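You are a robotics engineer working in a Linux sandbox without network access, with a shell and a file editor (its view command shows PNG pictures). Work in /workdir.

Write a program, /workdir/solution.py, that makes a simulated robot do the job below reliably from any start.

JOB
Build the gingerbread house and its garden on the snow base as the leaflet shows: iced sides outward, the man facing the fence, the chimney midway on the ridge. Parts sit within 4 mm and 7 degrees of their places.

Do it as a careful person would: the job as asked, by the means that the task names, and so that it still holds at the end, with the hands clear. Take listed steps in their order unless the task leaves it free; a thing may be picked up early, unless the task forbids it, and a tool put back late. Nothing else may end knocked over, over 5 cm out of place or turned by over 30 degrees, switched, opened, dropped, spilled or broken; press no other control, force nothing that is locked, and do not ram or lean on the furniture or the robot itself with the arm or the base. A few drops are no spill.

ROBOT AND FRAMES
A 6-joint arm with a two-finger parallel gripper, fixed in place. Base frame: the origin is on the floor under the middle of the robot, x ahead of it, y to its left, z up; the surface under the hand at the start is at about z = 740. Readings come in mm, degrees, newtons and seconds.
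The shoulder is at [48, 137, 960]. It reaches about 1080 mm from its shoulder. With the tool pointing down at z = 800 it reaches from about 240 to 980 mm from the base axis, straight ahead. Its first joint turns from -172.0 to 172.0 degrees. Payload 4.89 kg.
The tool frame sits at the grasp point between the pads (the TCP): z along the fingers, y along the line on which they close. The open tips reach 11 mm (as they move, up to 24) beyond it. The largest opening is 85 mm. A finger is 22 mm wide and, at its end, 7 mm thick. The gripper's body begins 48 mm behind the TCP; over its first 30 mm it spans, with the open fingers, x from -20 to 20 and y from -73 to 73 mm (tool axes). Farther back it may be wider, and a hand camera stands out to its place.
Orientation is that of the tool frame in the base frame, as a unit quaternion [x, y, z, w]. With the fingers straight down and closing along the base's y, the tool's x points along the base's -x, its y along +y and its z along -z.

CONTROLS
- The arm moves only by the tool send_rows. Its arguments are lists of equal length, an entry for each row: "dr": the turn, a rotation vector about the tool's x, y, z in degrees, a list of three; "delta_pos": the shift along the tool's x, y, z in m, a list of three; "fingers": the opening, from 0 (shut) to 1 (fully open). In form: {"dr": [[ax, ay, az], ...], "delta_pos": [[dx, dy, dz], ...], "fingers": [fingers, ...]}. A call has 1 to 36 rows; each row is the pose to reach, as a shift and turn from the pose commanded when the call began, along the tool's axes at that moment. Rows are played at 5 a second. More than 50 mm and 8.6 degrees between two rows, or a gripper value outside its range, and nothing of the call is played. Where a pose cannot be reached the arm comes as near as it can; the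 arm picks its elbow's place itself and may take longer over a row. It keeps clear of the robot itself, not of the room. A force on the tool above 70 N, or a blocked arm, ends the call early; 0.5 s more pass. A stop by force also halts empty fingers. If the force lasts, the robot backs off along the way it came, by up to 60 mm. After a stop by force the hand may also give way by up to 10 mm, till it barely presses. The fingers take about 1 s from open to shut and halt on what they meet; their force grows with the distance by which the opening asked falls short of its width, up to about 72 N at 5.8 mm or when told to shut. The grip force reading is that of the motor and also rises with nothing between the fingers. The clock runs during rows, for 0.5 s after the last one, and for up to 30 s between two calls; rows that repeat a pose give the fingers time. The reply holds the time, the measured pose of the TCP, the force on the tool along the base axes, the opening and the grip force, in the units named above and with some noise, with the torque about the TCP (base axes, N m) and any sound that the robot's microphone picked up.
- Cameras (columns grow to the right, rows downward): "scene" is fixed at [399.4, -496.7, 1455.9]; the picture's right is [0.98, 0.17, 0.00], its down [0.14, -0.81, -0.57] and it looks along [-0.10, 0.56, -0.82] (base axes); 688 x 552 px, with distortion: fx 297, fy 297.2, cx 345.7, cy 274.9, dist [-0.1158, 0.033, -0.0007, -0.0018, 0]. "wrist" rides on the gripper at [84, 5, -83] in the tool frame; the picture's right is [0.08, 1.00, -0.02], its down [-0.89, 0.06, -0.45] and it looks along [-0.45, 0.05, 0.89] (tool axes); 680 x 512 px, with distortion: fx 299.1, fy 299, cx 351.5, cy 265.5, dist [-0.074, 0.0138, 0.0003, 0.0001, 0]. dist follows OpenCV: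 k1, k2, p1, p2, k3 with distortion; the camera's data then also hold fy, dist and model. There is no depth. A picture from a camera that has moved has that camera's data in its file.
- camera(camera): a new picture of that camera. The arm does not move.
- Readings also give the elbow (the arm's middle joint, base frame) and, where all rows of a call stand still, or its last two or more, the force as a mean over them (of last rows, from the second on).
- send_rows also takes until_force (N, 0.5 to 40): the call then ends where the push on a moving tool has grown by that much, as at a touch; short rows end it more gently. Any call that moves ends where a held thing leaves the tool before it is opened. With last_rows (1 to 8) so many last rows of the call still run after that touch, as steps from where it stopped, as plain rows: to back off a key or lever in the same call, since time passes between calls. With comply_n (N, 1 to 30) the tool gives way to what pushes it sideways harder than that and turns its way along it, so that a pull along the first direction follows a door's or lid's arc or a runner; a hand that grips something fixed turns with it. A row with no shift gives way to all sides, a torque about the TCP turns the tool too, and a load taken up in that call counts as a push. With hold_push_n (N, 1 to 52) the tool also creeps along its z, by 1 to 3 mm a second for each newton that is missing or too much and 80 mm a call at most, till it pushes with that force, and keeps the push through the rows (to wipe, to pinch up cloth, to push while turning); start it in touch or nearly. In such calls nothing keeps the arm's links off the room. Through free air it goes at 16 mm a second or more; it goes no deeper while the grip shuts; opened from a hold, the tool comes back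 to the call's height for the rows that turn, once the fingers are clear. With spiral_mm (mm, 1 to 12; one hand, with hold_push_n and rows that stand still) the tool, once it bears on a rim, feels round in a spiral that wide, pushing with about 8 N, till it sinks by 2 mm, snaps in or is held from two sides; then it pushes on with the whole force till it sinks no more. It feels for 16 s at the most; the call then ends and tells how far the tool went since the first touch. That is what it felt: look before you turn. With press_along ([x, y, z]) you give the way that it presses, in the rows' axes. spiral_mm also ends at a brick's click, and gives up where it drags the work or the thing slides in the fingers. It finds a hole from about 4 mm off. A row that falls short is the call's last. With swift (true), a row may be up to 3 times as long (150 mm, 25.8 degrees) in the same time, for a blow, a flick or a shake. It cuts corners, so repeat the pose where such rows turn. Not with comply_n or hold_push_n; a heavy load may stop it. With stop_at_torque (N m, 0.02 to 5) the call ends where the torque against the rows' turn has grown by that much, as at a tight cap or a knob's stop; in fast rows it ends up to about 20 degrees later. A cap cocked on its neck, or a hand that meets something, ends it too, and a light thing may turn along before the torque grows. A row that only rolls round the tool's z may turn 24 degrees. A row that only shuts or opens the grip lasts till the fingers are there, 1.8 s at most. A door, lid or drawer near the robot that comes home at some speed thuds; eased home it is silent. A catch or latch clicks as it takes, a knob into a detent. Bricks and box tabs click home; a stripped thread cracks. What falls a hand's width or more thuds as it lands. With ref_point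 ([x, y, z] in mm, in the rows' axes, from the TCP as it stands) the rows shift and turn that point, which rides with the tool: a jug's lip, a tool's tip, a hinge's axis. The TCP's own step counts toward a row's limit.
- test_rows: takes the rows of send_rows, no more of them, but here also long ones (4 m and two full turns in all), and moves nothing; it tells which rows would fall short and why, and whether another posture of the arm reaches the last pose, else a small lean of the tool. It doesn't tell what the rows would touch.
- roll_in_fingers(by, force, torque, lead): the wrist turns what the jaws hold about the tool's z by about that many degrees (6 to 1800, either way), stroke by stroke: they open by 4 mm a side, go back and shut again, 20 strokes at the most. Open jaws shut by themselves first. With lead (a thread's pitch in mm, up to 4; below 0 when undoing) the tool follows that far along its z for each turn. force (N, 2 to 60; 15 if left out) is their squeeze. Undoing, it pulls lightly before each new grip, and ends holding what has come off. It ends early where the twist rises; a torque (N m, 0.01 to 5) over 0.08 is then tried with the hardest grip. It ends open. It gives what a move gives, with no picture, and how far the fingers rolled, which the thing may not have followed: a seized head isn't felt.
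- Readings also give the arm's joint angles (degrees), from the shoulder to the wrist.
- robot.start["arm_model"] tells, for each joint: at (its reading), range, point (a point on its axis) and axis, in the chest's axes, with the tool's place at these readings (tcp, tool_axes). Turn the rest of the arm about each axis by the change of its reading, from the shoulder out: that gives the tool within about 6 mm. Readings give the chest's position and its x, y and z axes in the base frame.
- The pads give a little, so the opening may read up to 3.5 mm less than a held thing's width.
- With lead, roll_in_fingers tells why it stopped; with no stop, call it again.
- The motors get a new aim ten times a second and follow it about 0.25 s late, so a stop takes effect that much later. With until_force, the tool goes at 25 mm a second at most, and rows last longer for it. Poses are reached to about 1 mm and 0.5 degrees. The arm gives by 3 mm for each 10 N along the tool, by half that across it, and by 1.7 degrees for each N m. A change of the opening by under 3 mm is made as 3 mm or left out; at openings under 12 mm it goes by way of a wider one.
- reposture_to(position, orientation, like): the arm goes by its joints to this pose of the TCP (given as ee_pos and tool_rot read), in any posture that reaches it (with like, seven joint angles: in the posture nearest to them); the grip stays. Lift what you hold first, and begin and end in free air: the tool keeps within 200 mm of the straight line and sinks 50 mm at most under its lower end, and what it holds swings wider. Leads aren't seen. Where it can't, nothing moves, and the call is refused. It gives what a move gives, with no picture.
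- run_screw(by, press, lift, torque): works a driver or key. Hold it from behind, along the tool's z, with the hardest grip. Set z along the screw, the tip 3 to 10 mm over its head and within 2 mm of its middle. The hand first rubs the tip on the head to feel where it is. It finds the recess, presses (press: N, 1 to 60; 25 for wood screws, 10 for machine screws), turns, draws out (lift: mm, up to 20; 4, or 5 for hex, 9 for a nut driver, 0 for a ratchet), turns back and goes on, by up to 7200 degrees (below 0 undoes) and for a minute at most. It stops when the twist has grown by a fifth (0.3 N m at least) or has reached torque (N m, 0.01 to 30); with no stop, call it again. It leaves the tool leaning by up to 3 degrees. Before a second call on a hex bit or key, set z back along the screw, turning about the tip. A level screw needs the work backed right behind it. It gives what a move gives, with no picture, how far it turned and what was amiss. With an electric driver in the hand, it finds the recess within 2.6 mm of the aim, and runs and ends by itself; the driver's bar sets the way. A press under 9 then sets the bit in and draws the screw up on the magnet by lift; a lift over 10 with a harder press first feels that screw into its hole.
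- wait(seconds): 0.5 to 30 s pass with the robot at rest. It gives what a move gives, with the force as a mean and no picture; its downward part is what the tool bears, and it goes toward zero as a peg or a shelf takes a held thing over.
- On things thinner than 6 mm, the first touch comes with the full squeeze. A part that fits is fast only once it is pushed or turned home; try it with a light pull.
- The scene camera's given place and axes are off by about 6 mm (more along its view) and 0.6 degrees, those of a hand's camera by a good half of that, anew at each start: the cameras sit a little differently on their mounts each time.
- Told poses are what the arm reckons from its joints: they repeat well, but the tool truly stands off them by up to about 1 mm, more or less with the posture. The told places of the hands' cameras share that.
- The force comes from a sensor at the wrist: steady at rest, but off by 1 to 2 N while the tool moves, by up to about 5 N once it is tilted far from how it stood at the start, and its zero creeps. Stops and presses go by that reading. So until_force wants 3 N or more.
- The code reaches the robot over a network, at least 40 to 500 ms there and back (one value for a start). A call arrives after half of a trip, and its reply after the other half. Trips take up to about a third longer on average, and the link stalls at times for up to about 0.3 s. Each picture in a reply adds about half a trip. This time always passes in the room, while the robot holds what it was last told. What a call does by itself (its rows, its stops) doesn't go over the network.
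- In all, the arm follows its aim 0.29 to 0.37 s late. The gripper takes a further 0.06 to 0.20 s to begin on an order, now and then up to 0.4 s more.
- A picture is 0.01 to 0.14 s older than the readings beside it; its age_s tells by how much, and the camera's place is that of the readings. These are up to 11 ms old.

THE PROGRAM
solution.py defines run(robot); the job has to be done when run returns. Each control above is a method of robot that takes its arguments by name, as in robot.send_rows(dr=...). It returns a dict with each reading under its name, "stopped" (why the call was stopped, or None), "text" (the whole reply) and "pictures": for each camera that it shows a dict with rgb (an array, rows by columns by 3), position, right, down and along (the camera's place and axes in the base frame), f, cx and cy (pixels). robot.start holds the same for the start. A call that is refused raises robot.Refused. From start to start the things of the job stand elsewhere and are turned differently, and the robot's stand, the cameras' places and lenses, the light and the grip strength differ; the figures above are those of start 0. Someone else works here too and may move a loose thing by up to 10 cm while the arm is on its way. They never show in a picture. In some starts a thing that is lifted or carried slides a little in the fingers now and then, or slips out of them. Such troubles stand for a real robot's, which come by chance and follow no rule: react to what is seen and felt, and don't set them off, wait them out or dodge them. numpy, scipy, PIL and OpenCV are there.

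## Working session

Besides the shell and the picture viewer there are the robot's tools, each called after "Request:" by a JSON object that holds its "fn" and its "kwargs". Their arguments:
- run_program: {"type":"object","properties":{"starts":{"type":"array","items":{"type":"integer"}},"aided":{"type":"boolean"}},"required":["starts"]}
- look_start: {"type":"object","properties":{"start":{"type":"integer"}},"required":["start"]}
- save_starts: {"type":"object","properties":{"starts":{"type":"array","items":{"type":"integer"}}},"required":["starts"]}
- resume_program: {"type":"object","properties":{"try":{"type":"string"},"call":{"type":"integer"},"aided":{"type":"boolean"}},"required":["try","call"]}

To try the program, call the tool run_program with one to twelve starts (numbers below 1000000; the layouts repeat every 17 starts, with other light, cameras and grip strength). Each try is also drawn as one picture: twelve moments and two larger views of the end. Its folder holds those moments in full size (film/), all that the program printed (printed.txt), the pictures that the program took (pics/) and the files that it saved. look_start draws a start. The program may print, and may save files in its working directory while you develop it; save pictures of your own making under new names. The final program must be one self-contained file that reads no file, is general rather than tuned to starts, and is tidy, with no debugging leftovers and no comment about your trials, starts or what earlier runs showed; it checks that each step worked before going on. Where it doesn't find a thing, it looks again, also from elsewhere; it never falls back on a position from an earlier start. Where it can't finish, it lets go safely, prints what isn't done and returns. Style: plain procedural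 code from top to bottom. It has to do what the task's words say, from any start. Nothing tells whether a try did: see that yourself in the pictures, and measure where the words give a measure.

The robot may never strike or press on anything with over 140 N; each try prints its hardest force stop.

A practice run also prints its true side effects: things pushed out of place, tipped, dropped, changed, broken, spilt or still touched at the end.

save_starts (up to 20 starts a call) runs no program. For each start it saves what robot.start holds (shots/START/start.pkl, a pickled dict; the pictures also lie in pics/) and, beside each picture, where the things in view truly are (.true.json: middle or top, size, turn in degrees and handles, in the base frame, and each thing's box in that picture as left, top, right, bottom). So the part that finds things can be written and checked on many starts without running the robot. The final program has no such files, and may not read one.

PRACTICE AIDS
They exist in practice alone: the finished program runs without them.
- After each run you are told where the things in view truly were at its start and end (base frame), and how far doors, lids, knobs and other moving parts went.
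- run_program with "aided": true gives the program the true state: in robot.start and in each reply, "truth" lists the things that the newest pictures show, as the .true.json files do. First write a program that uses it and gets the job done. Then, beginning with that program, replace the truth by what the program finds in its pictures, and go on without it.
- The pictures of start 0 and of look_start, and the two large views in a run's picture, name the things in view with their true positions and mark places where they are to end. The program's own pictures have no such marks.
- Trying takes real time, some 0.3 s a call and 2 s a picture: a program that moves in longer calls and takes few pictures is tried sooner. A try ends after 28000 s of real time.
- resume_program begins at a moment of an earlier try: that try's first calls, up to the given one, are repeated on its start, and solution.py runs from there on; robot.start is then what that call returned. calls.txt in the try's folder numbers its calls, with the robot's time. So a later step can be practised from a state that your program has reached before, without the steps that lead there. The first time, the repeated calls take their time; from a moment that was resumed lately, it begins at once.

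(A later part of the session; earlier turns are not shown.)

```bash
cd /workdir && cat dev/p9_job.py
```

```text
# ---------------------------------------------------------------- finding things again

CLEARLY_SEEN, BARELY_SEEN = 0.25, 0.16


def check_place(group, pictures, radius, yaws=(0,), spread=ON_TABLE, least=CLEARLY_SEEN, pivot=None):
    """Fit things anew near where they are thought to be. True if they are seen there."""
    score, move = best_fit(group, pictures, radius, yaws, spread, pivot)
    note("check", group[0].kind, score, six(inv(group[0].pose) @ move @ group[0].pose))  # DEV
    if score > least:
        carry([W.base, *W.built.values()] if group[0] is W.base else group, move)
    return score > least


def with_contents(holder):
    """The base alone, or a rack followed by all that stands in it."""
    slots = [slot.pose for slot in group_at(holder.kind, holder.pose)[1:]]
    return [holder] + [thing for thing in surroundings() if thing.pose[2, 2] > 0.99
                       and any(norm(thing.pose[:3, 3] - slot[:3, 3]) < 6 for slot in slots)]


def rack_of(part):
    return next((rack for rack in holders() if any(thing is part for thing in with_contents(rack))), None)


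def relocate(holder):
    """Find a rack or the base again, with what stands in it. True if it has been moved."""
    before, pictures = holder.pose, look_at(middle_of(holder), 350, 3)
    if not (check_place(with_contents(holder), pictures, 4, least=0.35)
            or check_place(with_contents(holder), pictures, 120, range(-40, 41, 4), least=BARELY_SEEN)):
        raise Trouble(f"the {holder.kind} is gone")
    return gap(before, holder.pose)[0] > 4


def settle(part):
    """Where a fit nearly has a part resting on the table or on a holder, make it rest there exactly."""
    middle = middle_of(part)
    for rest in resting_poses(part.kind):
        spin = part.pose @ inv(rest)
        pose = turn(z=atand(spin[1, 0], spin[0, 0])) @ rest
        pose = shift(*(middle - apply(pose, part.middle))[:2], floor_height(middle[:2])) @ pose
        if gap(pose, part.pose)[1] < 3 and norm(apply(pose, part.middle) - middle) < 2.5:
            part.pose = pose


def refit(part, pictures):
    """Fit a part anew near its pose, resting level if that fits about as well. True if it is seen."""
    if part.pose[2, 2] > 0.9995:
        narrow = rack_of(part) or part.kind in FLAT
        return check_place([part], pictures, *((4, [0], ON_TABLE, BARELY_SEEN) if narrow else (12,)))
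    score, move = best_fit([part], pictures, 12, spread=ANYHOW)
    fits = [(0.9 * score, move @ part.pose)]
    spot = apply(fits[0][1], np.multiply(SPOTS[part.kind][2], W.scale))
    W.things = without(W.things, [part])
    for rest in likely_poses(part.kind) if is_round(part.kind) else ():
        score, group = fit_at(part.kind, rest, spot[:2], pictures)
        fits.append((score, group[0].pose))
    W.things.append(part)
    score, pose = max(fits, key=lambda fit: fit[0])
    note("check", part.kind, score, six(inv(part.pose) @ pose), [fit[0] for fit in fits])  # DEV
    if score < (0.2 if is_round(part.kind) else 0.33):
        return False
    part.pose = pose
    settle(part)
    return True


def give_up_on(part):
    """Note that a part is no longer where it was thought to be."""
    W.things = without(W.things, [part])
    W.astray.append(part)


def strange_faces(clouds, part):
    """Frames on flat patches of depth points that have a part's colour and lie on nothing known."""
    def frame_on(patch):
        frame = shift(*patch[:, :3].mean(axis=0))
        across, _, normal = np.linalg.svd(patch[:, :3] - frame[:3, 3], full_matrices=False)[2]
        normal = normal * np.sign(normal @ (patch[:, 3:].mean(axis=0) - frame[:3, 3]))
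        frame[:3, :3] = np.c_[across, np.cross(normal, across), normal]
        return frame

    def on_face(frame, thickness):
        local = apply(inv(frame), rows[:, :3])
        return (abs(local[:, 2]) < thickness) & (norm(local) < part.radius)

    rows = []
    for picture, points, colours in clouds:
        points = apply(camera_of(picture), points[likeness(colours, part.shape[0].colour) > 0.2])
        near = (abs(points[:, 2] - W.table - 94) < 90) & (norm((points - part.searched[-1])[:, :2]) < 250)
        points = points[near & (W.clutter[cells_of(points)] == 0)]
        for thing in W.things:
            points = points[distance_to(thing, points) > 3.5]
        rows.append(np.c_[points, np.tile(camera_of(picture)[:3, 3], (len(points), 1))])
    rows = W.dice.permutation(np.concatenate(rows))[:8000]
    for _ in range(4):
        patches = [rows[norm(rows[:, :3] - seed) < 20] for seed in rows[:200, :3]]
        frames = [frame_on(patch) for patch in patches if len(patch) > 30]
        frame = max(frames, key=lambda frame: on_face(frame, 1.5).sum(), default=None)
        if frame is None or on_face(frame, 1.5).sum() < 20:
            return
        for _ in range(3):
            frame = frame_on(rows[on_face(frame, 2.5)])
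        rows = rows[~on_face(frame, 4)]
        yield frame


def fit_on(face, kind, pictures):
    """The best fit of a biscuit whose upper face lies in a frame's xy plane: its score and its group."""
    slab = W.shapes[kind][0]
    part = new_thing(kind, face @ shift(*-slab.bounds.mean(axis=0)[:2], -slab.bounds[1, 2]) @ slab.unframe)
    facing = sorted(pictures, key=lambda picture: -unit(camera_of(picture)[:3, 3] - face[:3, 3]) @ face[:3, 2])
    score, move = best_fit([part], facing, 0.6 * part.radius, range(0, 360, 5), ANYHOW, face)
    return score, moved([part], move)


def has_room(part):
    """Whether a part could be at its pose without cutting into the table or into known things."""
    core = apply(part.pose, 0.6 * edge_points(part.shape) + 0.4 * part.middle)
    return core[:, 2].min() > W.table - 1 and all((distance_to(thing, core) < 0).mean() < 0.15 for thing in W.things)


def places_astray(part, clouds):
    """Fits of a part that has fallen or been moved, the best first."""
    pictures = [cloud[0] for cloud in clouds]
    for holder in holders():
        check_place(with_contents(holder), pictures, 12, least=0.35)
    fits = candidates(part.kind, pictures)
    for pose, spread in ((W.origin, ON_TABLE), (part.pose, ANYHOW)):
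        score, move = best_fit([new_thing(part.kind, pose)], pictures, 4, spread=spread)
        fits.append((1.1 * score, [new_thing(part.kind, move @ pose)]))
    if part.kind in (*FLAT, "roof"):
        fits += [fit_on(face, part.kind, pictures) for face in strange_faces(clouds, part)]
    for face in strange_faces(clouds, part) if part.kind == "chimney" else ():
        fits.append(max((fit_at(part.kind, rest, face[:2, 3], pictures, ("brown", 20, (0, 0, 20)))
                         for rest in likely_poses(part.kind)), key=lambda fit: fit[0]))
    note("fits", [fit[0] * (1 if has_room(fit[1][0]) else -1) for fit in fits])  # DEV
    return sorted((fit for fit in fits if has_room(fit[1][0])), key=lambda fit: -fit[0])


def plane_of(part):
    """A frame at a part's middle whose xy plane is that of its main slab."""
    return part.pose @ shift(*part.middle) @ part.shape[0].frame


def close_look(part):
    """Pictures of a part from near by, of a flat one also from before and behind."""
    if part.kind in FLAT:
        return view_faces(part.pose, middle_of(part), 220, -0.5) + look_at(middle_of(part))
    return look_at(middle_of(part), 200 + part.radius, 4)


def next_spot(part):
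    """The spot within reach that is nearest to a lost part's last place, and well away from those searched."""
    spots = disc_of_shifts(600, 30) + (*middle_of(part)[:2], W.table + 20)
    costs = norm(spots - middle_of(part)) + 2 * np.maximum(0, abs(norm((spots - SHOULDER)[:, :2]) - 650) - 250)
    for searched in part.searched:
        costs += 3 * np.maximum(0, 270 - norm(spots - searched)) + np.maximum(0, 400 - spots[:, 0])
    return spots[costs.argmin()]


def seek(part):
    """Look for a part that has gone astray, first round its last place and then all over the table."""
    spot = next_spot(part)
    part.searched.append(spot)
    leans = ((0, 0, 0), (-15, -20, 60), (25, -15, 150), (25, 20, -100), (-20, 10, -20))
    clouds = clouds_from([view_of(spot, 320, *lean) for lean in leans], 55)
    radius, yaws = (0.4 * part.radius, range(0, 360, 5)) if part.kind in FLAT else (4, [0])
    note("SEEK", part.kind, six(part.pose), six(W.origin))  # DEV
    best, most = None, CLEARLY_SEEN
    for score, (found,) in places_astray(part, clouds)[:3]:
        if score > max(BARELY_SEEN, most - 0.2) and most < 0.52:
            W.things.append(found)
            score, move = best_fit([found], close_look(found), radius, yaws, ANYHOW, plane_of(found))
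            note("closer", score, six(found.pose))  # DEV
            if score > most:
                best, most = moved([found], move), score
            W.things.pop()
    if best:
        W.things += best
        settle(*best)
        note("FOUND", part.kind, most, six(best[0].pose), truth_gap(best[0]))  # DEV
        return
    W.mirages.append(part)
    if not find_all([part.kind], [cloud[0] for cloud in clouds]):
        raise Trouble(f"the {part.kind} is lost")


# ---------------------------------------------------------------- taking a part

def backed_off(tool, part, opening):
    """The pose behind a grip at which the fingers are clear of the part."""
    for back in range(30, 111, 10):
        pose = tool @ shift(z=-back)
        if clearance(pose, opening, [part]) > 14:
            break
    return pose


def roomiest_opening(tool, width):
    """The opening that keeps the fingers farthest both from the part and from its neighbours."""
    openings = np.minimum(width + np.array([SLACK, 12, 18]), OPEN)
    return max(openings, key=lambda opening: clearance(tool, opening, W.things) + opening / 100)


# For each kind of grip: the number of tries; by how much to close under the part's width at the first
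# try, how much more at each further one and at most; the forces that will do at the tries 1, 3, 7, 14 and 27.
SQUEEZES = {"faces": (36, 0.5, 0.1, 0.9, (3.5, 3.5, 3.2, 2.0, 0.9)),
            "edges": (30, -0.6, 0.18, 4.6, (3.0, 3.0, 2.4, 2.4, 2.4)),
            "roof": (20, 0.7, 0.2, 4.6, (2.8, 2.5, 2.2, 2.0, 2.0)),
            "chimney": (20, -1.5, 0.3, 4.6, (2.8, 2.8, 2.4, 2.0, 2.0)),
            "gumdrop": (15, 0.55, 0.15, 2.7, (0.9, 0.9, 0.5, 0.5, 0.5)),
            "pop": (16, 0.8, 0.17, 3.3, (1.1, 0.75, 0.45, 0.45, 0.45)),
            "touch": (12, 0.6, 0.15, 2.4, (0.4, 0.4, 0.4, 0.4, 0.4))}
NARROWEST = 5.32


def close_on(kind, width):
    """Close the fingers, by tries and only as hard as needed. True if they hold the part.

    The jaws miss the opening asked by up to a millimetre, and two too many crush a biscuit.
    On the thinnest parts they miss alike each time, unless they make idle strokes in between.
    """
    tries, first, more, most, forces = SQUEEZES.get(kind.split()[-1], SQUEEZES["faces" if width < 10 else "edges"])
    grasp, play = W.aim, W.opening - 12 if width < 10 else 1.5
    for count in range(tries):
        for opening in (13, 8.3) * min(count, 8) if width < 6.4 else ():
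            set_fingers(opening)
        short = min(first + count * more, most)
        W.opening = min(OPEN, max(12, width + 3, width - short + 3.5) + count * 0.618 % 1 * play)
        follow([grasp @ shift(z=-1)] * 2)
        W.opening = max(width - short, NARROWEST)
        follow([grasp] * 4)
        note("closing", short, W.width, W.squeeze)  # DEV
        if W.squeeze >= np.interp(count, (0, 2, 6, 13, 26), forces):
            return width - 6 < W.width < width + 4
    return False


def reach_for(part, grasp, width):
    """Bring the open fingers round a part. True if they got there.

    Beside a lying biscuit they feel for the ground, and rise by as much as their tips will sink in closing.
    """
    if not (part.kind in FLAT and width > 10 and abs(part.pose[2, 1]) > 0.99):
        return glide(grasp, until_force=6)
    if not glide(shift(z=2) @ grasp, until_force=6):
        return False
    set_fingers(width + SLACK)
    sinking = (tip_reach(W.opening) - tip_reach(width)) * grasp[2, 2]
    glide(shift(z=-5 - sinking) @ grasp, 0.5, until_force=3)
    note("ground", (W.tool - grasp)[2, 3], (W.aim - grasp)[2, 3], sinking, W.force)  # DEV
    return glide(shift(z=1 + sinking) @ W.aim)


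def pick(plan):
    """Look at a part from two sides, grip it as planned and lift it."""
    part, rack = plan.part, rack_of(plan.part)
    stance = min(twins(part.kind, part.pose), key=lambda twin: gap(twin, plan.start)[1])
    opening = roomiest_opening(plan.start @ plan.grip, plan.width)
    ready = backed_off(plan.start @ plan.grip, part, opening)
    pictures = pictures_from([second_view(ready, part)], opening)
    set_fingers(opening)
    travel(ready)
    pictures.append(take_picture())
    if rack and not check_place(with_contents(rack), pictures, 12):
        if relocate(rack):
            raise Trouble(f"the {rack.kind} has been moved")
        set_fingers(opening)
        travel(ready)
    if not refit(part, pictures):
        give_up_on(part)
        raise Trouble(f"the {part.kind} is not where it was")
    note("before", truth_gap(part))  # DEV
    grasps = [twin @ inv(stance) @ plan.start @ plan.grip for twin in twins(part.kind, part.pose)]
    grasp = min(grasps, key=lambda pose: gap(pose, ready)[1])
    if max(gap(grasp, plan.start @ plan.grip)) > 8:
        raise Trouble(f"the {part.kind} lies otherwise than it seemed")
    ready, W.origin = backed_off(grasp, part, opening), part.pose
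    if glide(ready @ shift(z=8)) and reach_for(part, grasp, plan.width) and close_on(part.kind, plan.width):
        W.held, W.grip, W.held_width = part, plan.grip @ inv(grasp) @ W.tool, plan.width
        note("gripped", plan.width, W.width, W.squeeze, six(inv(grasp) @ W.tool))  # DEV
        way = way_out(part.kind, part.pose)
        if glide(shift(*18 * way) @ grasp, until_force=15) and glide(shift(*32 * way) @ grasp):
            return
        raise Trouble(f"the {part.kind} did not come up")
    note("blocked", W.force, W.width, six(inv(grasp) @ W.tool))  # DEV
    set_fingers(opening)
    glide(ready)
    give_up_on(part)
    raise Trouble(f"the fingers did not get hold of the {part.kind}")


def still_held():
    """Whether the fingers feel the part. A light hold takes several readings; a sweet may be seen instead."""
    if W.squeeze > 0.4 or np.mean([W.robot.wait(seconds=0.5)["finger_force"] for _ in range(6)]) > 0.17:
        return True
    ball = new_thing(W.held.kind, W.tool @ inv(W.grip), W.held.shape[:1])
    spread = (1.5, 0.5, 1.5, 0.1, 0.1, 0.1)
    return is_round(ball.kind) and refine([ball], [take_picture()], spread, (), W.tool, 8)[1] > 0.55


def check_grip(picture):
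    """Correct the grip by the look of the held part; a biscuit that is seen edge on tells too little."""
    if not still_held():
        raise Trouble(f"the {W.held.kind} slipped out")
    note("in hand", W.width, W.squeeze, truth_gap(W.held))  # DEV
    if W.held_width > 10:
< truncated lines 311-463 >
..., 1], W.grip[0, 1]) - 90)
    limit = np.clip(1.5 * W.squeeze, 0.9, 1.5) if is_round(W.held.kind) else 2.5
    if not glide(over(place, depth + 4), 2, until_force=3.5):
        return False
    for probe in PROBES:
        spot = place @ shift(*apply(across, (*probe, 0)))
        if ease_past(spot, depth, limit):
            return touch_down(spot, 3.5) < 5 + 3 * is_round(W.held.kind)
    return False


def let_go():
    """Open the fingers and draw them back from the held part."""
    part, W.held = W.held, None
    part.pose = W.tool @ inv(W.grip)
    set_fingers(roomiest_opening(W.aim, W.held_width))
    glide(backed_off(W.aim, part, W.opening))


def set_in(holder, place):
    """Carry the held part to a place on the base or in a rack, set it in and let go of it."""
    kind, on_holder = W.held.kind, inv(holder.pose) @ place
    depth = engagement(kind, holder)
    lower = {"chimney": set_on, "upper tree": slide_on}.get(kind, slot_in if kind in FLAT else ease_in)
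    for _ in range(3):
        asides = [over(holder.pose @ on_holder @ shift(x, y), depth + HOVER + 6)
                  for x, y in ((0, 0), (4, 0), (-4, 0), (0, 4), (0, -4))]
        travel(max(asides, key=lambda pose: min(4, room_at(pose))))
        hover, picture = W.aim, take_picture()
        check_grip(picture)
        if not check_place(with_contents(holder), [picture], 4, spread=(2, 2, 0.2, 0, 0, 0.5)):
            if relocate(holder):
                continue
            travel(hover)
        place = holder.pose @ on_holder
        glide(over(place, depth + HOVER))
        if lower(place, depth):
            return let_go()
        glide(over(place, depth + HOVER))
    raise Trouble(f"the {kind} did not go into its place")


def set_down(holder, pose):
    """Leave the held part in a rack or, with no holder, on the table."""
    if holder:
        return set_in(holder, pose)
    part = W.held
    travel(over(pose, HOVER))
    check_grip(take_picture())
    glide(over(pose, HOVER))
    touch_down(pose, 3.5)
    W.grip = inv(pose) @ W.tool
    let_go()
    if part.kind in FLAT and 0.3 < abs(pose[2, 1]) < 0.9:
        give_up_on(part)


def fit_in_place(part, on_base, pictures):
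    """Fit a part in its place, and also raised or askew. Returns the best fit's score and whether that is home."""
    place = min(twins(part.kind, W.base.pose @ on_base), key=lambda twin: gap(twin, part.pose)[1])
    believed, part.pose = part.pose, place
    plane = plane_of(part)
    score, move = best_fit([part], pictures, 2, spread=(1.5, 1.5, 1.5, 4, 4, 4))
    fits = [(1.2 * score, move), best_fit([part], pictures, 16, range(-30, 31, 5), ANYHOW, plane)]
    if part.kind in FLAT:
        fits.append(best_fit([part], pictures, 16, range(-15, 16, 5), ANYHOW, plane @ turn(y=90)))
    score, move = max(fits, key=lambda fit: fit[0])
    distance, angle = gap(move @ plane, plane)
    note("placed", part.kind, score, distance, angle, truth_gap(part), np.round([fit[0] for fit in fits], 2).tolist())  # DEV
    home = distance < {"pop": 8, "chimney": 3.5}.get(part.kind, 4.2) and (angle < 5.5 or is_round(part.kind))
    part.pose = believed if score < CLEARLY_SEEN else place if home else move @ place
    return score, home


def cage_for(pop, lean):
    """A tool pose that has the fingers round a leaning pop's ball, and what is left of the lean once they close.

    They close along the lean if there is room for that, or else along a side of the square hole.
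    """
    choices, cages = [], []
    for extra, way in ((0, unit(lean)), (9, W.base.pose[:2, 0]), (9, W.base.pose[:2, 1])):
        left = 1.1 * (lean - way * (lean @ way))
        foot = shift(*left - 0.1 * lean) @ shift(*pop.pose[:3, 3])
        choices.append(([(extra, foot @ turn(z=atand(way[1], way[0]) + side)) for side in (-90, 90)], left))
    for (poses, left), (firmness, grip, width) in product(choices, grips_for(pop.kind, W.scale)[:150]):
        limit = min((cage[0] for cage in cages), default=np.inf) - firmness
        stance, cost = best_stance(pop.kind, poses, grip, width + 12, without(W.things, [pop]), limit)
        cages += [] if stance is None else [(firmness + cost, stance @ grip, left)]
    return cages[-1][1:] if cages else (None, lean)


def set_upright(pop, pictures):
    """Tip a pop that leans in its hole back onto its flat foot; pushed slowly, it would roll off sideways."""
    ball, width = new_thing(pop.kind, pop.pose, pop.shape[:1]), 22 * W.scale
    for _ in range(5):
        score, move = best_fit([ball], pictures, 8, spread=(3, 3, 1, 0, 0, 0), besides=[pop])
        note("lean", score, move[:2, 3], truth_gap(pop))  # DEV
        if score < CLEARLY_SEEN or norm(move[:2, 3]) < 2.4:
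            return
        cage, left = cage_for(pop, move[:2, 3])
        if cage is None:
            return
        note("UPRIGHT", arm_coords(cage)[3:], left)  # DEV
        travel(cage @ shift(z=-45))
        set_fingers(width + 20)
        if glide(cage, until_force=4):
            if norm(left) < 1:
                set_fingers(width + 0.7)
            elif close_on("touch", width):
                glide(shift(*-left) @ cage, 1)
            set_fingers(width + 4)
            set_fingers(width + 20)
        glide(W.aim @ shift(z=-45))
        pictures = [take_picture()] + pictures_from([second_view(W.aim, pop)], W.opening)


def inspect(steps, pictures):
    """Check the parts of these steps in their places, with a closer look in doubt. A step amiss counts as undone."""
    check_place([W.base], pictures, 4, spread=(2, 2, 0.2, 0, 0, 0.5))
    for step in steps:
        part, on_base = W.built[step], W.steps[step][1]
        score, home = fit_in_place(part, on_base, pictures)
        if score < 0.36 or not home:
            closer = close_look(part)
            check_place([W.base], closer, 12)
            score, home = fit_in_place(part, on_base, closer)
        if score < CLEARLY_SEEN or not home:
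            note("TROUBLE not seen home")  # DEV
            del W.built[step]
            if score < 0.45 or is_round(part.kind):
                give_up_on(part)
        elif part.kind == "pop":
            set_upright(part, pictures)


# ---------------------------------------------------------------- the job

def leads_on(part, pose, goal):
    """Whether a part that was left at a pose could be taken from there to its goal."""
    now, part.pose = part.pose, pose
    plan = plan_move([part], [goal])
    part.pose = now
    return plan is not None


def park(part, goal):
    """Move a part to where it can be gripped better, at best for its goal. False if it can't be gripped."""
    for choosy, (holder, places) in product((True, False), list(parking_places(part))):
        plan = None if holder and rack_of(part) else plan_move([part], places)
        while plan and choosy and not leads_on(part, plan.end, goal):
            tried = min(places, key=lambda place: min(sum(gap(twin, plan.end)) for twin in twins(part.kind, place)))
            places = without(places, [tried])
            plan = places and plan_move([part], places)
        if plan:
            note("== PARK", part.kind, holder and holder.kind, plan.cost, plan.width, plan.end[2, :3], arm_coords(plan.start @ plan.grip)[3:], arm_coords(plan.end @ plan.grip)[3:])  # DEV
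            pick(plan)
            set_down(holder, plan.end)
            return True
    return False


def drag(part):
    """Slide a part that can't be gripped into the open, with the fingertips pressed on it. False if it is stuck."""
    plan = None if rack_of(part) else plan_drag(part)
    if plan:
        tool, move = plan
        note("DRAG", part.kind, arm_coords(tool)[3:], *move[:2, 3])  # DEV
        set_fingers(0)
        travel(tool @ shift(z=-50))
        glide(tool @ shift(z=8), 3, until_force=3.5)
        follow(line(W.aim, move @ W.aim, 6), hold_push_n=4, press_along=(-W.aim[2, :3]).tolist())
        glide(W.aim @ shift(z=-50))
        carry([part], move)
        give_up_on(part)
    return plan is not None


def clear_the_way():
    """Move aside a loose part that the steps before its own would box in. True if there is none."""
    for index, (kind, on_base) in enumerate(W.steps):
        earlier = [new_thing(other, W.base.pose @ place) for other, place in W.steps[:index]]
        for part in W.things:
            if part.kind == kind and distance_to(W.base, [middle_of(part)])[0] < 90 and not rack_of(part):
                things, choices = without(W.things, [part]) + earlier, stances(kind, [part.pose])
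                if all(best_stance(kind, choices, grip, width, things, 10 - firmness)[0] is None
                       for firmness, grip, width in grips_for(kind, W.scale)) and park(part, W.base.pose @ on_base):
                    return False
    return True


def spare_parts(kind):
    """The parts of a kind that are still to be built in, with their icing looked at if in doubt."""
    spares = [thing for thing in without(W.things, W.built.values()) if thing.kind == kind]
    for part in spares:
        if part.doubtful:
            pictures = view_faces(part.pose, middle_of(part), 200)
            check_place([part], pictures, 4, spread=ON_TABLE if rack_of(part) else ANYHOW)
            face_the_icing(part, pictures)
            if kind == "side wall":
                face_upward(part, pictures)
            settle(part)
    return spares


def do_step(step):
    """Bring a part to its place, or to where it can be gripped or seen better. True once it is in."""
    kind, on_base = W.steps[step]
    spares = spare_parts(kind)
    if not spares and not find_all([kind], []):
        raise Trouble(f"no {kind} is to be seen")
    wanted = new_thing(kind, W.base.pose @ on_base)
    spares = [part for part in spares if norm(middle_of(part) - middle_of(wanted)) < 2 * part.radius] or spares
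    for part in spares:
        if norm(middle_of(part) - middle_of(wanted)) < 3 and not part.doubtful and any(
                gap(twin, wanted.pose)[1] < 4 + 6 * is_round(kind) for twin in twins(kind, part.pose)):
            W.built[step] = part
            return True
    known = [part for part in spares if not part.doubtful or abs(part.pose[2, 1]) < 0.15]
    goal = wanted.pose @ shift(z=last_slide(kind))
    plan = known and plan_move(known, [goal])
    if not plan:
        if spares and not any(park(part, goal) for part in spares) and not any(map(drag, spares)):
            give_up_on(spares[0])
            raise Trouble(f"there is no way to grip the {kind}")
        return False
    note("==", kind, plan.cost, apply(plan.grip, [0, 0, 24.5]) / W.scale, arm_coords(plan.start @ plan.grip)[3:], arm_coords(plan.end @ plan.grip)[3:], plan.width)  # DEV
    as_held = inv(W.base.pose) @ plan.end @ shift(z=-last_slide(kind))
    pick(plan)
    set_in(W.base, W.base.pose @ as_held)
    W.built[step] = plan.part
    pictures = [take_picture()]
    if kind in FLAT:
        pictures += view_faces(plan.part.pose, middle_of(plan.part), 220, 0.3)
    else:
        pictures += pictures_from([second_view(W.aim, plan.part)], W.opening)
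    inspect([step], pictures)
    return step in W.built


def free_the_hand():
    """After a trouble, put down what is still held, or note that it has slipped out."""
    part = W.held
    if part and still_held():
        for holder, places in parking_places(part):
            pose, _ = best_stance(part.kind, stances(part.kind, places), W.grip, W.held_width, surroundings())
            if pose is not None:
                return set_down(holder, pose)
        raise Trouble(f"there is no place to leave the {part.kind}")
    if part:
        part.pose, W.held = W.tool @ inv(W.grip), None
        give_up_on(part)


def persist(work, *details):
    """Work at something till it is done, through troubles. False if it does not come off."""
    for _ in range(10):
        try:
            free_the_hand()
            while W.astray:
                seek(W.astray[0])
                del W.astray[0]
            if work(*details):
                return True
        except (Trouble, ValueError, W.robot.Refused) as trouble:
            print(f"Trying again, as {trouble}.")
            note("TROUBLE", trouble)  # DEV
    return False


def survey():
    """Find the base, the racks and the loose parts, and see which way round the icing lies."""
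    find_all(["wall rack", "figure rack", "roof", "roof", "chimney", "pop", "pop",
              "red gumdrop", "yellow gumdrop", "purple gumdrop"], find_base())
    W.spots = [thing.pose[:2, 3] for thing in W.things if thing.kind != "leaflet"]
    W.origin, W.steps = W.base.pose, leaflet_steps()
    note("found", W.scale, six(W.base.pose), six(W.mount_error), len(W.spots))  # DEV
    for rack in without(holders(), [W.base]):
        study_rack(rack)
    return len(holders()) == 3


def final_look():
    """Check once more the parts that stand free, and the roof too if the chimney is no longer on it."""
    steps = [step for step, part in W.built.items() if part.kind in ("chimney", "upper tree", "man", "fence")
             or is_round(part.kind)]
    pictures = look_at(apply(W.base.pose, (0, 0, 40)), 300, 4)
    inspect(steps, pictures)
    if all(part.kind != "chimney" for part in W.built.values()):
        inspect([step for step, part in W.built.items() if part.kind == "roof"], pictures)
    return True


def build():
    """Take the leaflet's steps in their order, and mend what the look at the end finds amiss."""
    for _ in range(3):
        for step in range(len(W.steps)):
            if step not in W.built and not persist(do_step, step):
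                return
        if persist(final_look) and len(W.built) == len(W.steps):
            return


def withdraw():
    """Let go of what is still held, on whatever lies below it, and lift the hand clear."""
    try:
        free_the_hand()
    except Trouble:
        if W.held:
            glide(shift(z=W.table - W.aim[2, 3]) @ W.aim, 4, until_force=4)
            let_go()
    pictures_from([(*arm_coords(W.aim)[:2], W.table + 330, 0, 0, 0)])


def run(robot):
    """Survey the table, build the house and its garden, and tell what is not done."""
    W.robot, W.opening, W.held, W.astray, W.mirages, W.built = robot, OPEN, None, [], [], {}
    W.table, W.scale, W.mount_error, W.white = 740.0, 1.0, np.eye(4), np.array([215.0, 208.0, 195.0])
    W.things, W.track, W.clutter, W.steps = [], [], np.zeros(GRID.shape[:2]), leaflet_steps()
    W.dice = np.random.default_rng(0)
    take_reading(robot.start)
    track_aim(W.tool)
    W.mount = inv(W.tool) @ take_picture().told
    if persist(survey):
        persist(clear_the_way)
        build()
    try:
        withdraw()
    except (Trouble, robot.Refused) as trouble:
        print(f"The hand is not clear, as {trouble}.")
    undone = [kind for step, (kind, _) in enumerate(W.steps) if step not in W.built]
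    print("Not in place: " + ", ".join(undone) if undone else "The house and its garden are built.")
    note("end")  # DEV
```

```bash
cd /workdir && sed -n 308,465p dev/p9_job.py
```

```text
        raise Trouble(f"the {W.held.kind} slipped out")
    note("in hand", W.width, W.squeeze, truth_gap(W.held))  # DEV
    if W.held_width > 10:
        part = new_thing(W.held.kind, W.tool @ np.diag([1, min(1, W.width / W.held_width), 1, 1]) @ inv(W.grip))
        downward = W.tool[:3, :3] @ (-W.tool[2, :3] * (1, 0, 1))
        pads, sway = W.tool @ shift(z=tip_reach(W.width) - 7), 0.3 if part.kind in ("roof", "chimney") else 3
        turns = [nudged(pads, (0, 0, 0, 0, angle, 0)) for angle in (range(-45, 46, 3) if part.kind in FLAT else [0])]
        slide = search([part], [picture], turns, np.arange(0, 16)[:, None] * downward, surroundings())[0][1]
        fits = []
        for start, trust in ((np.eye(4), 1.0), (slide, 0.9)):
            move, share = refine(moved([part], start), [picture], (0.7, 0.3, 0.7, sway, 1.5, sway),
                                 surroundings(), start @ pads, 8)
            fits.append((trust * share, move @ start))
        share, move = max(fits, key=lambda fit: fit[0])
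        if share > CLEARLY_SEEN:
            carry([W.held], move)
            W.grip = inv(W.held.pose) @ W.tool
        note("regrip", share, six(inv(pads) @ move @ pads), truth_gap(W.held))  # DEV


# ---------------------------------------------------------------- setting a part in

HOVER = 24.0
PROBES = ((0, 0), (2.4, 0), (-2.4, 0), (4.8, 0), (-4.8, 0), (1.2, 2.2), (1.2, -2.2), (-1.2, 2.2), (-1.2, -2.2))


def engagement(kind, holder):
    """How far a part goes from its first touch till it is home."""
    return ({"roof": 14, "upper tree": 55}.get(kind, 11.5) if holder is W.base else 10) * W.scale


def last_slide(kind):
    """How much of its way a part may slide by itself, where the fingertips can't follow."""
    return 4.0 if "gumdrop" in kind else 7.0 if kind == "upper tree" else 0.0


def over(place, height):
    """The tool's pose that holds the part so far short of a place."""
    return shift(*height * way_out(W.held.kind, place)) @ place @ W.grip


def height_over(place):
    return (W.tool @ inv(W.grip) - place)[:3, 3] @ way_out(W.held.kind, place)


def steady_force():
    take_reading(W.robot.wait(seconds=0.5))
    return W.force


def touch_down(place, force=3.5):
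    """Lower the held part toward a place till it meets something. Returns how far short it is."""
    glide(over(place, -1 if is_round(W.held.kind) else -3), 1, until_force=force)
    if not still_held():
        raise Trouble(f"the {W.held.kind} slipped out")
    note("left", six(inv(place) @ W.tool @ inv(W.grip)), W.force)  # DEV
    return height_over(place)


def feel_slide(place, depth):
    """Stand a biscuit beside its slot, which levels it and tells how far it has slid in the fingers."""
    rim = shift(z=depth) @ place
    beside = max((rim @ shift(y=side) for side in (-6, 6)),
                 key=lambda pose: room_at(over(pose, 10)) + 20 * reachable(over(pose, 0)))
    glide(over(beside, max(5, height_over(rim))))
    slide = touch_down(beside) + 0.3
    note("SLID", slide)  # DEV
    glide(over(beside, slide + 6))
    if slide > HOVER - 2:
        raise Trouble(f"something is in the way of the {W.held.kind}")
    W.grip = inv(place) @ over(place, slide)
    if W.held_width > 10:
        check_grip(take_picture())


def corner_first(place, depth):
    """Poses that dip a corner of a biscuit's foot into its slot, lead it to the slot's end and level the foot.

    Set straight down, a corner may catch on the rim and turn the biscuit in the fingers.
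    """
    frame = turn(z=atand(place[1, 1], place[0, 1]) - 90)
    points = apply(inv(frame) @ place, W.held.shape[0].edges[:, 0])
    foot = points[points[:, 2] < points[:, 2].min() + 1.5]
    middle, length = (foot.min(axis=0) + foot.max(axis=0)) / 2, np.ptp(foot[:, 0])
    ways = []
    for side, share in product((-1, 1), (1, 0.7, 0)):
        corner, dip = frame @ shift(*middle) @ shift(side * length / 2), share * min(5.0, length / 6)
        tilt, lead = side * atand(dip, length), side * 2.2 * np.sign(share)
        end = lead * (0.6 if W.held_width > 10 else 1)
        stages = (-lead, 5, tilt), (-lead, -dip, tilt), (end, -dip, tilt), (end, -0.65 * depth, -0.2 * tilt)
        poses = [corner @ shift(along, 0, depth + height) @ turn(y=angle) @ inv(corner) @ place @ W.grip
                 for along, height, angle in stages]
        room = min(min(clearance(pose, W.width, surroundings()), room_at(shift(z=10) @ pose))
                   - 9 * (not reachable(pose)) for pose in poses)
        ways.append((3 * min(room, 1) + share + W.dice.random() / 10, poses))
    note("way", [way[0] for way in ways], (-1, -.7, 0, 1, .7, 0)[np.argmax([way[0] for way in ways])])  # DEV
    return max(ways, key=lambda way: way[0])[1]


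def slot_in(place, depth):
    """Lower a biscuit into its slot by touch, trying to either side of it if need be. True if it went in."""
    for aside in (0, 1.3, -1.3, 2.6, -2.6):
        spot = place @ shift(y=aside)
        feel_slide(place, depth)
        above, dipped, at_the_end, levelled = corner_first(spot, depth)
        glide(above)
        free = steady_force()
        if glide(dipped, 1, until_force=4.5) and (steady_force() - free)[2] < 2.6:
            note("dipped", (W.force - free) @ place[:3, :3])  # DEV
            glide(at_the_end, 1)
            note("at end", (W.force - free) @ place[:3, :3])  # DEV
            follow(line(W.aim, levelled, 3, 0.8), until_force=7)
            note("levelled", (W.force - free) @ place[:3, :3])  # DEV
            if (steady_force() - free)[2] < 3 and touch_down(spot, 6) < 2:
                return True
        note("PROBE missed", (W.force - free) @ place[:3, :3], height_over(spot))  # DEV
        glide(shift(z=depth + 8 - height_over(spot)) @ W.aim)
    return False


def slide_on(place, depth):
    """Lower an upper tree half onto the lower one, trying spots round it if need be. True if it went on."""
    for probe in sorted(PROBES[:1] + PROBES, key=norm):
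        spot = place @ shift(*np.multiply(probe, 0.55))
        glide(over(spot, depth + HOVER))
        if touch_down(spot, float(np.clip(2 * W.squeeze, 5, 9))) < 21 * W.scale:
            return True
        glide(over(spot, depth + HOVER))
    return False


def set_on(place, _):
    return touch_down(place, 4) < 8


def ease_past(place, depth, limit):
    """Lower a part past the rim by millimetres, as long as it bears less than the limit. True if it passed."""
    free = None
    for height in np.arange(depth + 4, depth - 4.5, -1):
        glide(over(place, height))
        force = steady_force()
        free = force if free is None else free
        note("ease", height, force - free)  # DEV
        if (force - free) @ place[:3, 2] > limit:
            glide(over(place, depth + 4))
            note("PROBE missed")  # DEV
            return False
    return True


def ease_in(place, depth):
    """Set in a sweet or a roof, which a stop by force would push askew. True if it went in.

    Spots round the place are tried in turn, first across the closing line, as the grip is least sure that way.
    """
    across = turn(z=atand(W.grip[1, 1], W.grip[0, 1]) - 90)
    limit = np.clip(1.5 * W.squeeze, 0.9, 1.5) if is_round(W.held.kind) else 2.5
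    if not glide(over(place, depth + 4), 2, until_force=3.5):
```

```bash
cd /workdir && cat dev/p8_plan.py
```

```text
# ---------------------------------------------------------------- grips

# How much wider than a part the fingers open at the least.
SLACK = 8.0

# Where a flat part can be pinched by its edges: x, z, the slant of the closing line, and the width.
PEGS = [(on_slope(52.5, 8)[0] * side, on_slope(52.5, 8)[1], SLOPE * side, 13.4) for side in (-1, 1)]
PINCHES = {"window gable": [(-33, 55, 0, 44), (33, 55, 0, 44), *PEGS],
           "door gable": [(-33.75, 32, 0, 42.5), (33.75, 32, 0, 42.5), *PEGS],
           "side wall": [(x, 35, 90, 70) for x in (-30, 0, 30)],
           "fence": [(0, 29, 0, 64)],
           "man": [(0, 45.5, 0, 48.4), (0, 64, 0, 20)],
           "lower tree": [(0, 57.5, 0, 32.6), (0, 40, 0, 45)],
           "upper tree": [(0, 40, 0, 32), (0, 22.3, 0, 45)]}


def edge_grips(kind):
    """Grips for a flat part that lies on a face: the fingertips stop short of that face."""
    part = new_thing(kind, np.eye(4))
    for (x, z, slant, width), face, lean in product(PINCHES.get(kind, []), (90, 270), (30, 45, 60, 90, 120, 135)):
        frame = shift(x * W.scale, 0, z * W.scale) @ turn(y=slant) @ turn(z=face)
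        corner = shift(part.shape[0].bounds[0, 2] + 1.5) @ turn(y=lean)
        tips, width = frame @ corner @ shift(11 * np.sign(90 - lean)) @ DOWN, width * W.scale
        hand = apply(tips @ shift(z=-tip_reach(width)), hand_points(round(min(OPEN, width + SLACK)))[0])
        if distance_to(part, hand).min() > 1.5:
            yield 8 + norm(frame[:3, 3] - part.middle) / width + 2 * (lean == 30), tips, width


def face_grips(kind, spin):
    """Grips on the two faces of a part or of its knob, cap or ball; a wide, centred hold costs least."""
    handle = new_thing(kind, np.eye(4), [W.shapes[kind][kind in ("roof", "chimney")]])
    frame = shift(*handle.middle) @ turn(z=spin)
    half = abs(apply(inv(frame), edge_points(handle.shape))).max(axis=0)
    face = disc_of_shifts(norm(half), max(1.0, half.max() / 20), np.eye(3)[::2])
    face = face[distance_to(handle, apply(frame, face + (0, half[1] - 0.5, 0))) < 0.1]
    tips = disc_of_shifts(norm(half) + 8, 2.5 + half.max() / 14, np.eye(3)[::2])
    if is_round(kind):
        face = face[abs(face[:, 0]) < 0.1][3:-3]
    body = apply(inv(frame), edge_points(W.shapes[kind]))
    body = body[abs(body[:, 1]) > half[1] + 1.5]
    for lean, tip in product([*range(-90, 91, 15), *range(120, 241, 30)], tips):
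        fingers = shift(*tip) @ turn(y=lean) @ DOWN
        across, _, along = ((face - tip) @ fingers[:3, :3]).T
        touched = (abs(across) < 9.5) & (along < -1) & (along > -37)
        if touched.sum() < min(3, len(face)) or along[abs(across) < 20].min() < -45:
            continue
        beside = (body - tip) @ fingers[:3, :3]
        if ((abs(beside[:, 0]) < 13 + 9 * (beside[:, 2] < -36)) & (beside[:, 2] < 2)).any():
            continue
        patch = np.c_[across, along][touched]
        spread = norm(patch - patch.mean(axis=0)).mean() + (3 if is_round(kind) else 0.5)
        lever = half[0] + abs(face[touched, 0].mean())
        cost = 0.5 * lever / spread + (patch[:, 0].mean() / 6) ** 2 + 8 / (1 - patch[:, 1].mean())
        yield cost + abs(lean) / 40, frame @ fingers, 2 * half[1]


def righting_grips():
    """Slanting grips on a gumdrop with which the fingers clear the table both when it lies and when it stands."""
    for lean, side in product((35, 45, 55), (0, 180)):
        corner = shift(2 - 8 * W.scale, 0, 1.8 + 22 * sind(lean)) @ turn(y=lean)
        yield 6.0, turn(z=side) @ corner @ shift(11) @ DOWN, 16 * W.scale


@lru_cache(maxsize=None)
def grips_for(kind, scale):
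    """Ways to hold a part at that scale, the firmest first: a cost, the tool's pose on the part, and the width.

    A roof is gripped across only: squeezed lengthwise, its holes would miss the pegs.
    A fence is best gripped by its ends, as it turns easily between pads on its faces.
    """
    grips = list(righting_grips() if "gumdrop" in kind else edge_grips(kind))
    for spin, extra in {"fence": ((90, 0), (0, 4)), "chimney": ((0, 0), (90, 1))}.get(kind, [(0, 0)]):
        grips += [(cost + extra, tips, width) for cost, tips, width in face_grips(kind, spin)]
    found = []
    for (cost, tips, width), side in product(grips, (0, 180)):
        tool = tips @ turn(z=side) @ shift(z=-tip_reach(width))
        foot_hidden = is_round(kind) and tool[2, 0] > 0.4
        found.append((cost + 3 * foot_hidden, tool, width))
    return sorted(found, key=lambda grip: grip[0])


# ---------------------------------------------------------------- planning a move

def way_out(kind, pose):
    """The direction in which a part comes out of its place."""
    return pose[:3, 2] if kind == "roof" else np.array([0.0, 0.0, 1.0])


def twins(kind, pose):
    """The poses in which a part looks as in this one; a lying round part keeps its y axis level."""
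    if is_round(kind) and abs(pose[2, 2]) > 0.9:
        return [pose @ turn(z=angle) for angle in range(0, 360, 15)]
    if is_round(kind):
        pose = pose @ turn(z=atand(pose[2, 1], pose[2, 0]))
    return [pose] if kind in (*ICED_ON_ONE_SIDE, "roof") else [pose, pose @ turn(z=180)]


def stances(kind, poses):
    """Poses at which a part may be taken or left, with costs. Far off, it may rock in its slot."""
    found = [(0.0, twin) for pose in poses for twin in twins(kind, pose)]
    for _, pose in list(found):
        outward = pose[:2, 3] - SHOULDER[:2]
        if kind in FLAT and pose[2, 2] > 0.99 and norm(outward) > 870:
            found.append((2.0, pose @ turn(x=3 * np.sign(outward @ pose[:2, 1]))))
    return found


def pose_cost(tool, width, way, things, limit=np.inf):
    """How awkward it is to grip or let go at a pose and to move the part that way."""
    if tool[2, 2] > -0.3:
        return np.inf
    coords = arm_coords(tool)
    cost = (3 * (1 + tool[2, 2]) + max(0, abs(coords[5]) - 150) / 15
            + max(0, norm(forearm_end(coords)) - 780) / 15)
    room = ROOMY
    for pose in (tool, tool @ shift(z=-45), shift(*35 * way) @ tool,
                 tool @ shift(z=-20), shift(*15 * way) @ tool):
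        if cost + max(0, 7 / room - 0.7) >= limit or not reachable(pose):
            return np.inf
        room = min(room, clearance(pose, min(OPEN, width + SLACK), things))
        if room < 1:
            return np.inf
    return cost + max(0, 7 / room - 0.7)


def best_stance(kind, choices, grip, width, things, limit=np.inf):
    """The cheapest of some stances for a grip, and its cost, if that is under the limit."""
    best = None
    for extra, pose in choices:
        cost = extra + pose_cost(pose @ grip, width, way_out(kind, pose), things, limit - extra)
        if cost < limit:
            best, limit = pose, cost
    return best, limit


def plan_move(parts, places):
    """The best choice of one of the parts, one of the places and a grip that suits both; or None."""
    kind, best, least = parts[0].kind, None, 30.0
    ends = stances(kind, places)
    for (firmness, grip, width), part in product(grips_for(kind, W.scale), parts):
        if best and firmness > (best.firmness + least) / 2:
            break
        things = without(W.things, [part])
        start, taking = best_stance(kind, stances(kind, [part.pose]), grip, width, things, least - firmness)
        if start is not None:
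            end, putting = best_stance(kind, ends, grip, width, things, least - firmness - taking)
            if end is not None:
                least = firmness + taking + putting
                best = SimpleNamespace(part=part, grip=grip, width=width, start=start, end=end,
                                       cost=least, firmness=firmness)
    return best


def blemish(spot):
    """The share of the table round a spot that did not look like plain table in the survey."""
    points = disc_of_shifts(70, 3) + (*spot, W.table)
    shares = []
    for picture in best_pictures(W.overview, points.mean(axis=0), [], 3):
        colours = sample(picture.rgb, project(picture, points[in_sight(picture, points)]))
        usual = np.median(colours, axis=0)
        odd = norm(unit(colours) - unit(usual)) / 0.06 + abs(np.log(norm(colours) / norm(usual))) / 0.5
        shares.append((odd > 1).mean())
    return np.mean(shares or [1])


def table_places(part):
    """For each way in which a part rests, the handiest first, poses for it on a free spot of the table.

    Last come slanting poses, from which a flat part sinks onto its bare face.
    """
    def merit(spot):
        ring = np.c_[np.r_[arc(30, *spot), arc(70, *spot)], np.full(40, W.table + 5)]
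        room = min(distance_to(thing, [(*spot, W.table + 5)])[0] for thing in without(W.things, [part]))
        return min(room, 130) - 100 * W.clutter[cells_of(ring)].any() - abs(norm(spot - SHOULDER[:2]) - 570) / 8

    spots = [a + (b - a) * part_way for a, b, part_way in product(W.spots, W.spots, (0.2, 0.4))]
    spot = max(sorted(spots, key=merit)[-30:], key=lambda spot: merit(spot) - 600 * blemish(spot))
    frame = shift(*spot) @ turn(z=bearing(spot))
    for rest in resting_poses(part.kind):
        centred = shift(*-apply(rest, part.middle)[:2]) @ rest
        if rest[2, 2] > -0.9:
            yield [frame @ turn(z=yaw) @ centred for yaw in (range(0, 360, 45) if rest[2, 2] > 0.9 else (-40, 40))]
    if part.kind in FLAT:
        yield [frame @ on_table(part.kind, turn(z=yaw) @ turn(x=-45) @ turn(y=roll) @ shift(*-part.middle))
               for yaw, roll in product((0, 90, 180, 270), range(0, 360, 45))]


def parking_places(part):
    """Where a part can be left: its rack, if any, with poses in it; then None with poses on the table."""
    others = without(W.things, [part])
    ways = [[np.eye(4)]]
    if part.kind == "side wall":
        ways.append([shift(z=47 * W.scale) @ turn(y=angle) @ shift(*-part.middle) for angle in (-90, 90)])
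    for rack, poses in product(without(holders(), [W.base]), ways):
        slots = [slot.pose for slot in group_at(rack.kind, rack.pose)[1:] if part.kind.endswith(slot.kind)
                 and all(distance_to(thing, [middle_of(slot)])[0] > 12 for thing in without(others, [rack]))]
        if slots:
            yield rack, [slot @ turn(z=yaw) @ pose for slot, yaw, pose in product(slots, (0, 180), poses)]
    for places in table_places(part):
        yield None, places


def ways_into_the_open(part):
    """Level shifts of a part that run into nothing, those first that leave it the most room."""
    def room(move):
        return np.array([distance_to(thing, points + move).min() for thing in without(W.things, [part])])

    def merit(move):
        off_centre = abs(norm((middle_of(part) + move - SHOULDER)[:2]) - 600)
        return (min(45, room(move).min()) - norm(move) / 20 - max(0, off_centre - 130) / 3
                - 100 * W.clutter[cells_of(points + move)].any())

    points = apply(part.pose, edge_points(part.shape)[::3])
    least = np.minimum(room(0), 2) - 2
    moves = [move for move in sorted(disc_of_shifts(200, 20), key=merit, reverse=True)[:150]
             if norm(move) > 10 and all((room(move * share) > least).all() for share in np.linspace(0.05, 1, 20))]
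    return sorted(moves[:20], key=lambda move: 100 * blemish((middle_of(part) + move)[:2]) - merit(move))


def plan_drag(part):
    """A pose for the shut fingertips on top of a part, and the shift that slides it into the open; or None."""
    def is_free(tool):
        return all(reachable(pose) and clearance(pose, 0, without(W.things, [part])) > 2
                   for pose in (tool @ shift(z=-3), tool @ shift(z=-25), tool @ shift(z=-50)))

    spots = apply(part.pose, np.concatenate([edge_points(part.shape)[::9], *(piece.skin for piece in part.shape)]))
    spots = spots[distance_to(part, spots + (0, 0, 4)) > 3.2]
    spots = spots[np.argsort(norm((spots - middle_of(part))[:, :2]))[:24:2]]
    tools = []
    for spot, lean, spin in product(spots, ((0, 0), (25, 0), (-25, 0), (0, 25), (0, -25)), range(-150, 151, 30)):
        tips = arm_pose((bearing(spot), 0, 0, *lean, spin))
        tips[:3, 3] = spot
        tools.append(tips @ shift(z=-tip_reach(0)))
    for tool, move in product(filter(is_free, tools), ways_into_the_open(part)):
        if all(is_free(shift(*move * share) @ tool) for share in np.linspace(1, 0.1, 10)):
            return tool, shift(*move)
    return None


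def leaflet_steps():
    """The parts in the leaflet's order, each with its place in the base's own frame."""
    def at(x, y, yaw=0, z=0.0):
        return shift(x * W.scale, y * W.scale, (BASE_FLOOR + z) * W.scale) @ turn(z=yaw)

    roof_x, roof_z = on_slope(42.5, 0)
    return [("window gable", at(0, HOUSE_Y + 55, 180)),
            *[("side wall", at(51.5 * side, HOUSE_Y, 90 * side)) for side in (-1, 1)],
            ("door gable", at(0, HOUSE_Y - 55)),
            *[("roof", at(roof_x * side, HOUSE_Y, 90 * side, roof_z) @ turn(x=SLOPE)) for side in (-1, 1)],
            ("chimney", at(0, HOUSE_Y, 0, APEX + 7 / cosd(SLOPE) - 11.4)),
            *[("lower tree", at(108 * side, HOUSE_Y)) for side in (-1, 1)],
            *[("upper tree", at(108 * side, HOUSE_Y, 90, 17.5)) for side in (-1, 1)],
            *[(colour + " gumdrop", at(*hole)) for colour, hole in GUMDROP_HOLES.items()],
            *[("pop", at(*hole)) for hole in POP_HOLES],
            ("man", at(88, -52)),
            *[("fence", at(58 * side, -102)) for side in (-1, 1)]]
```

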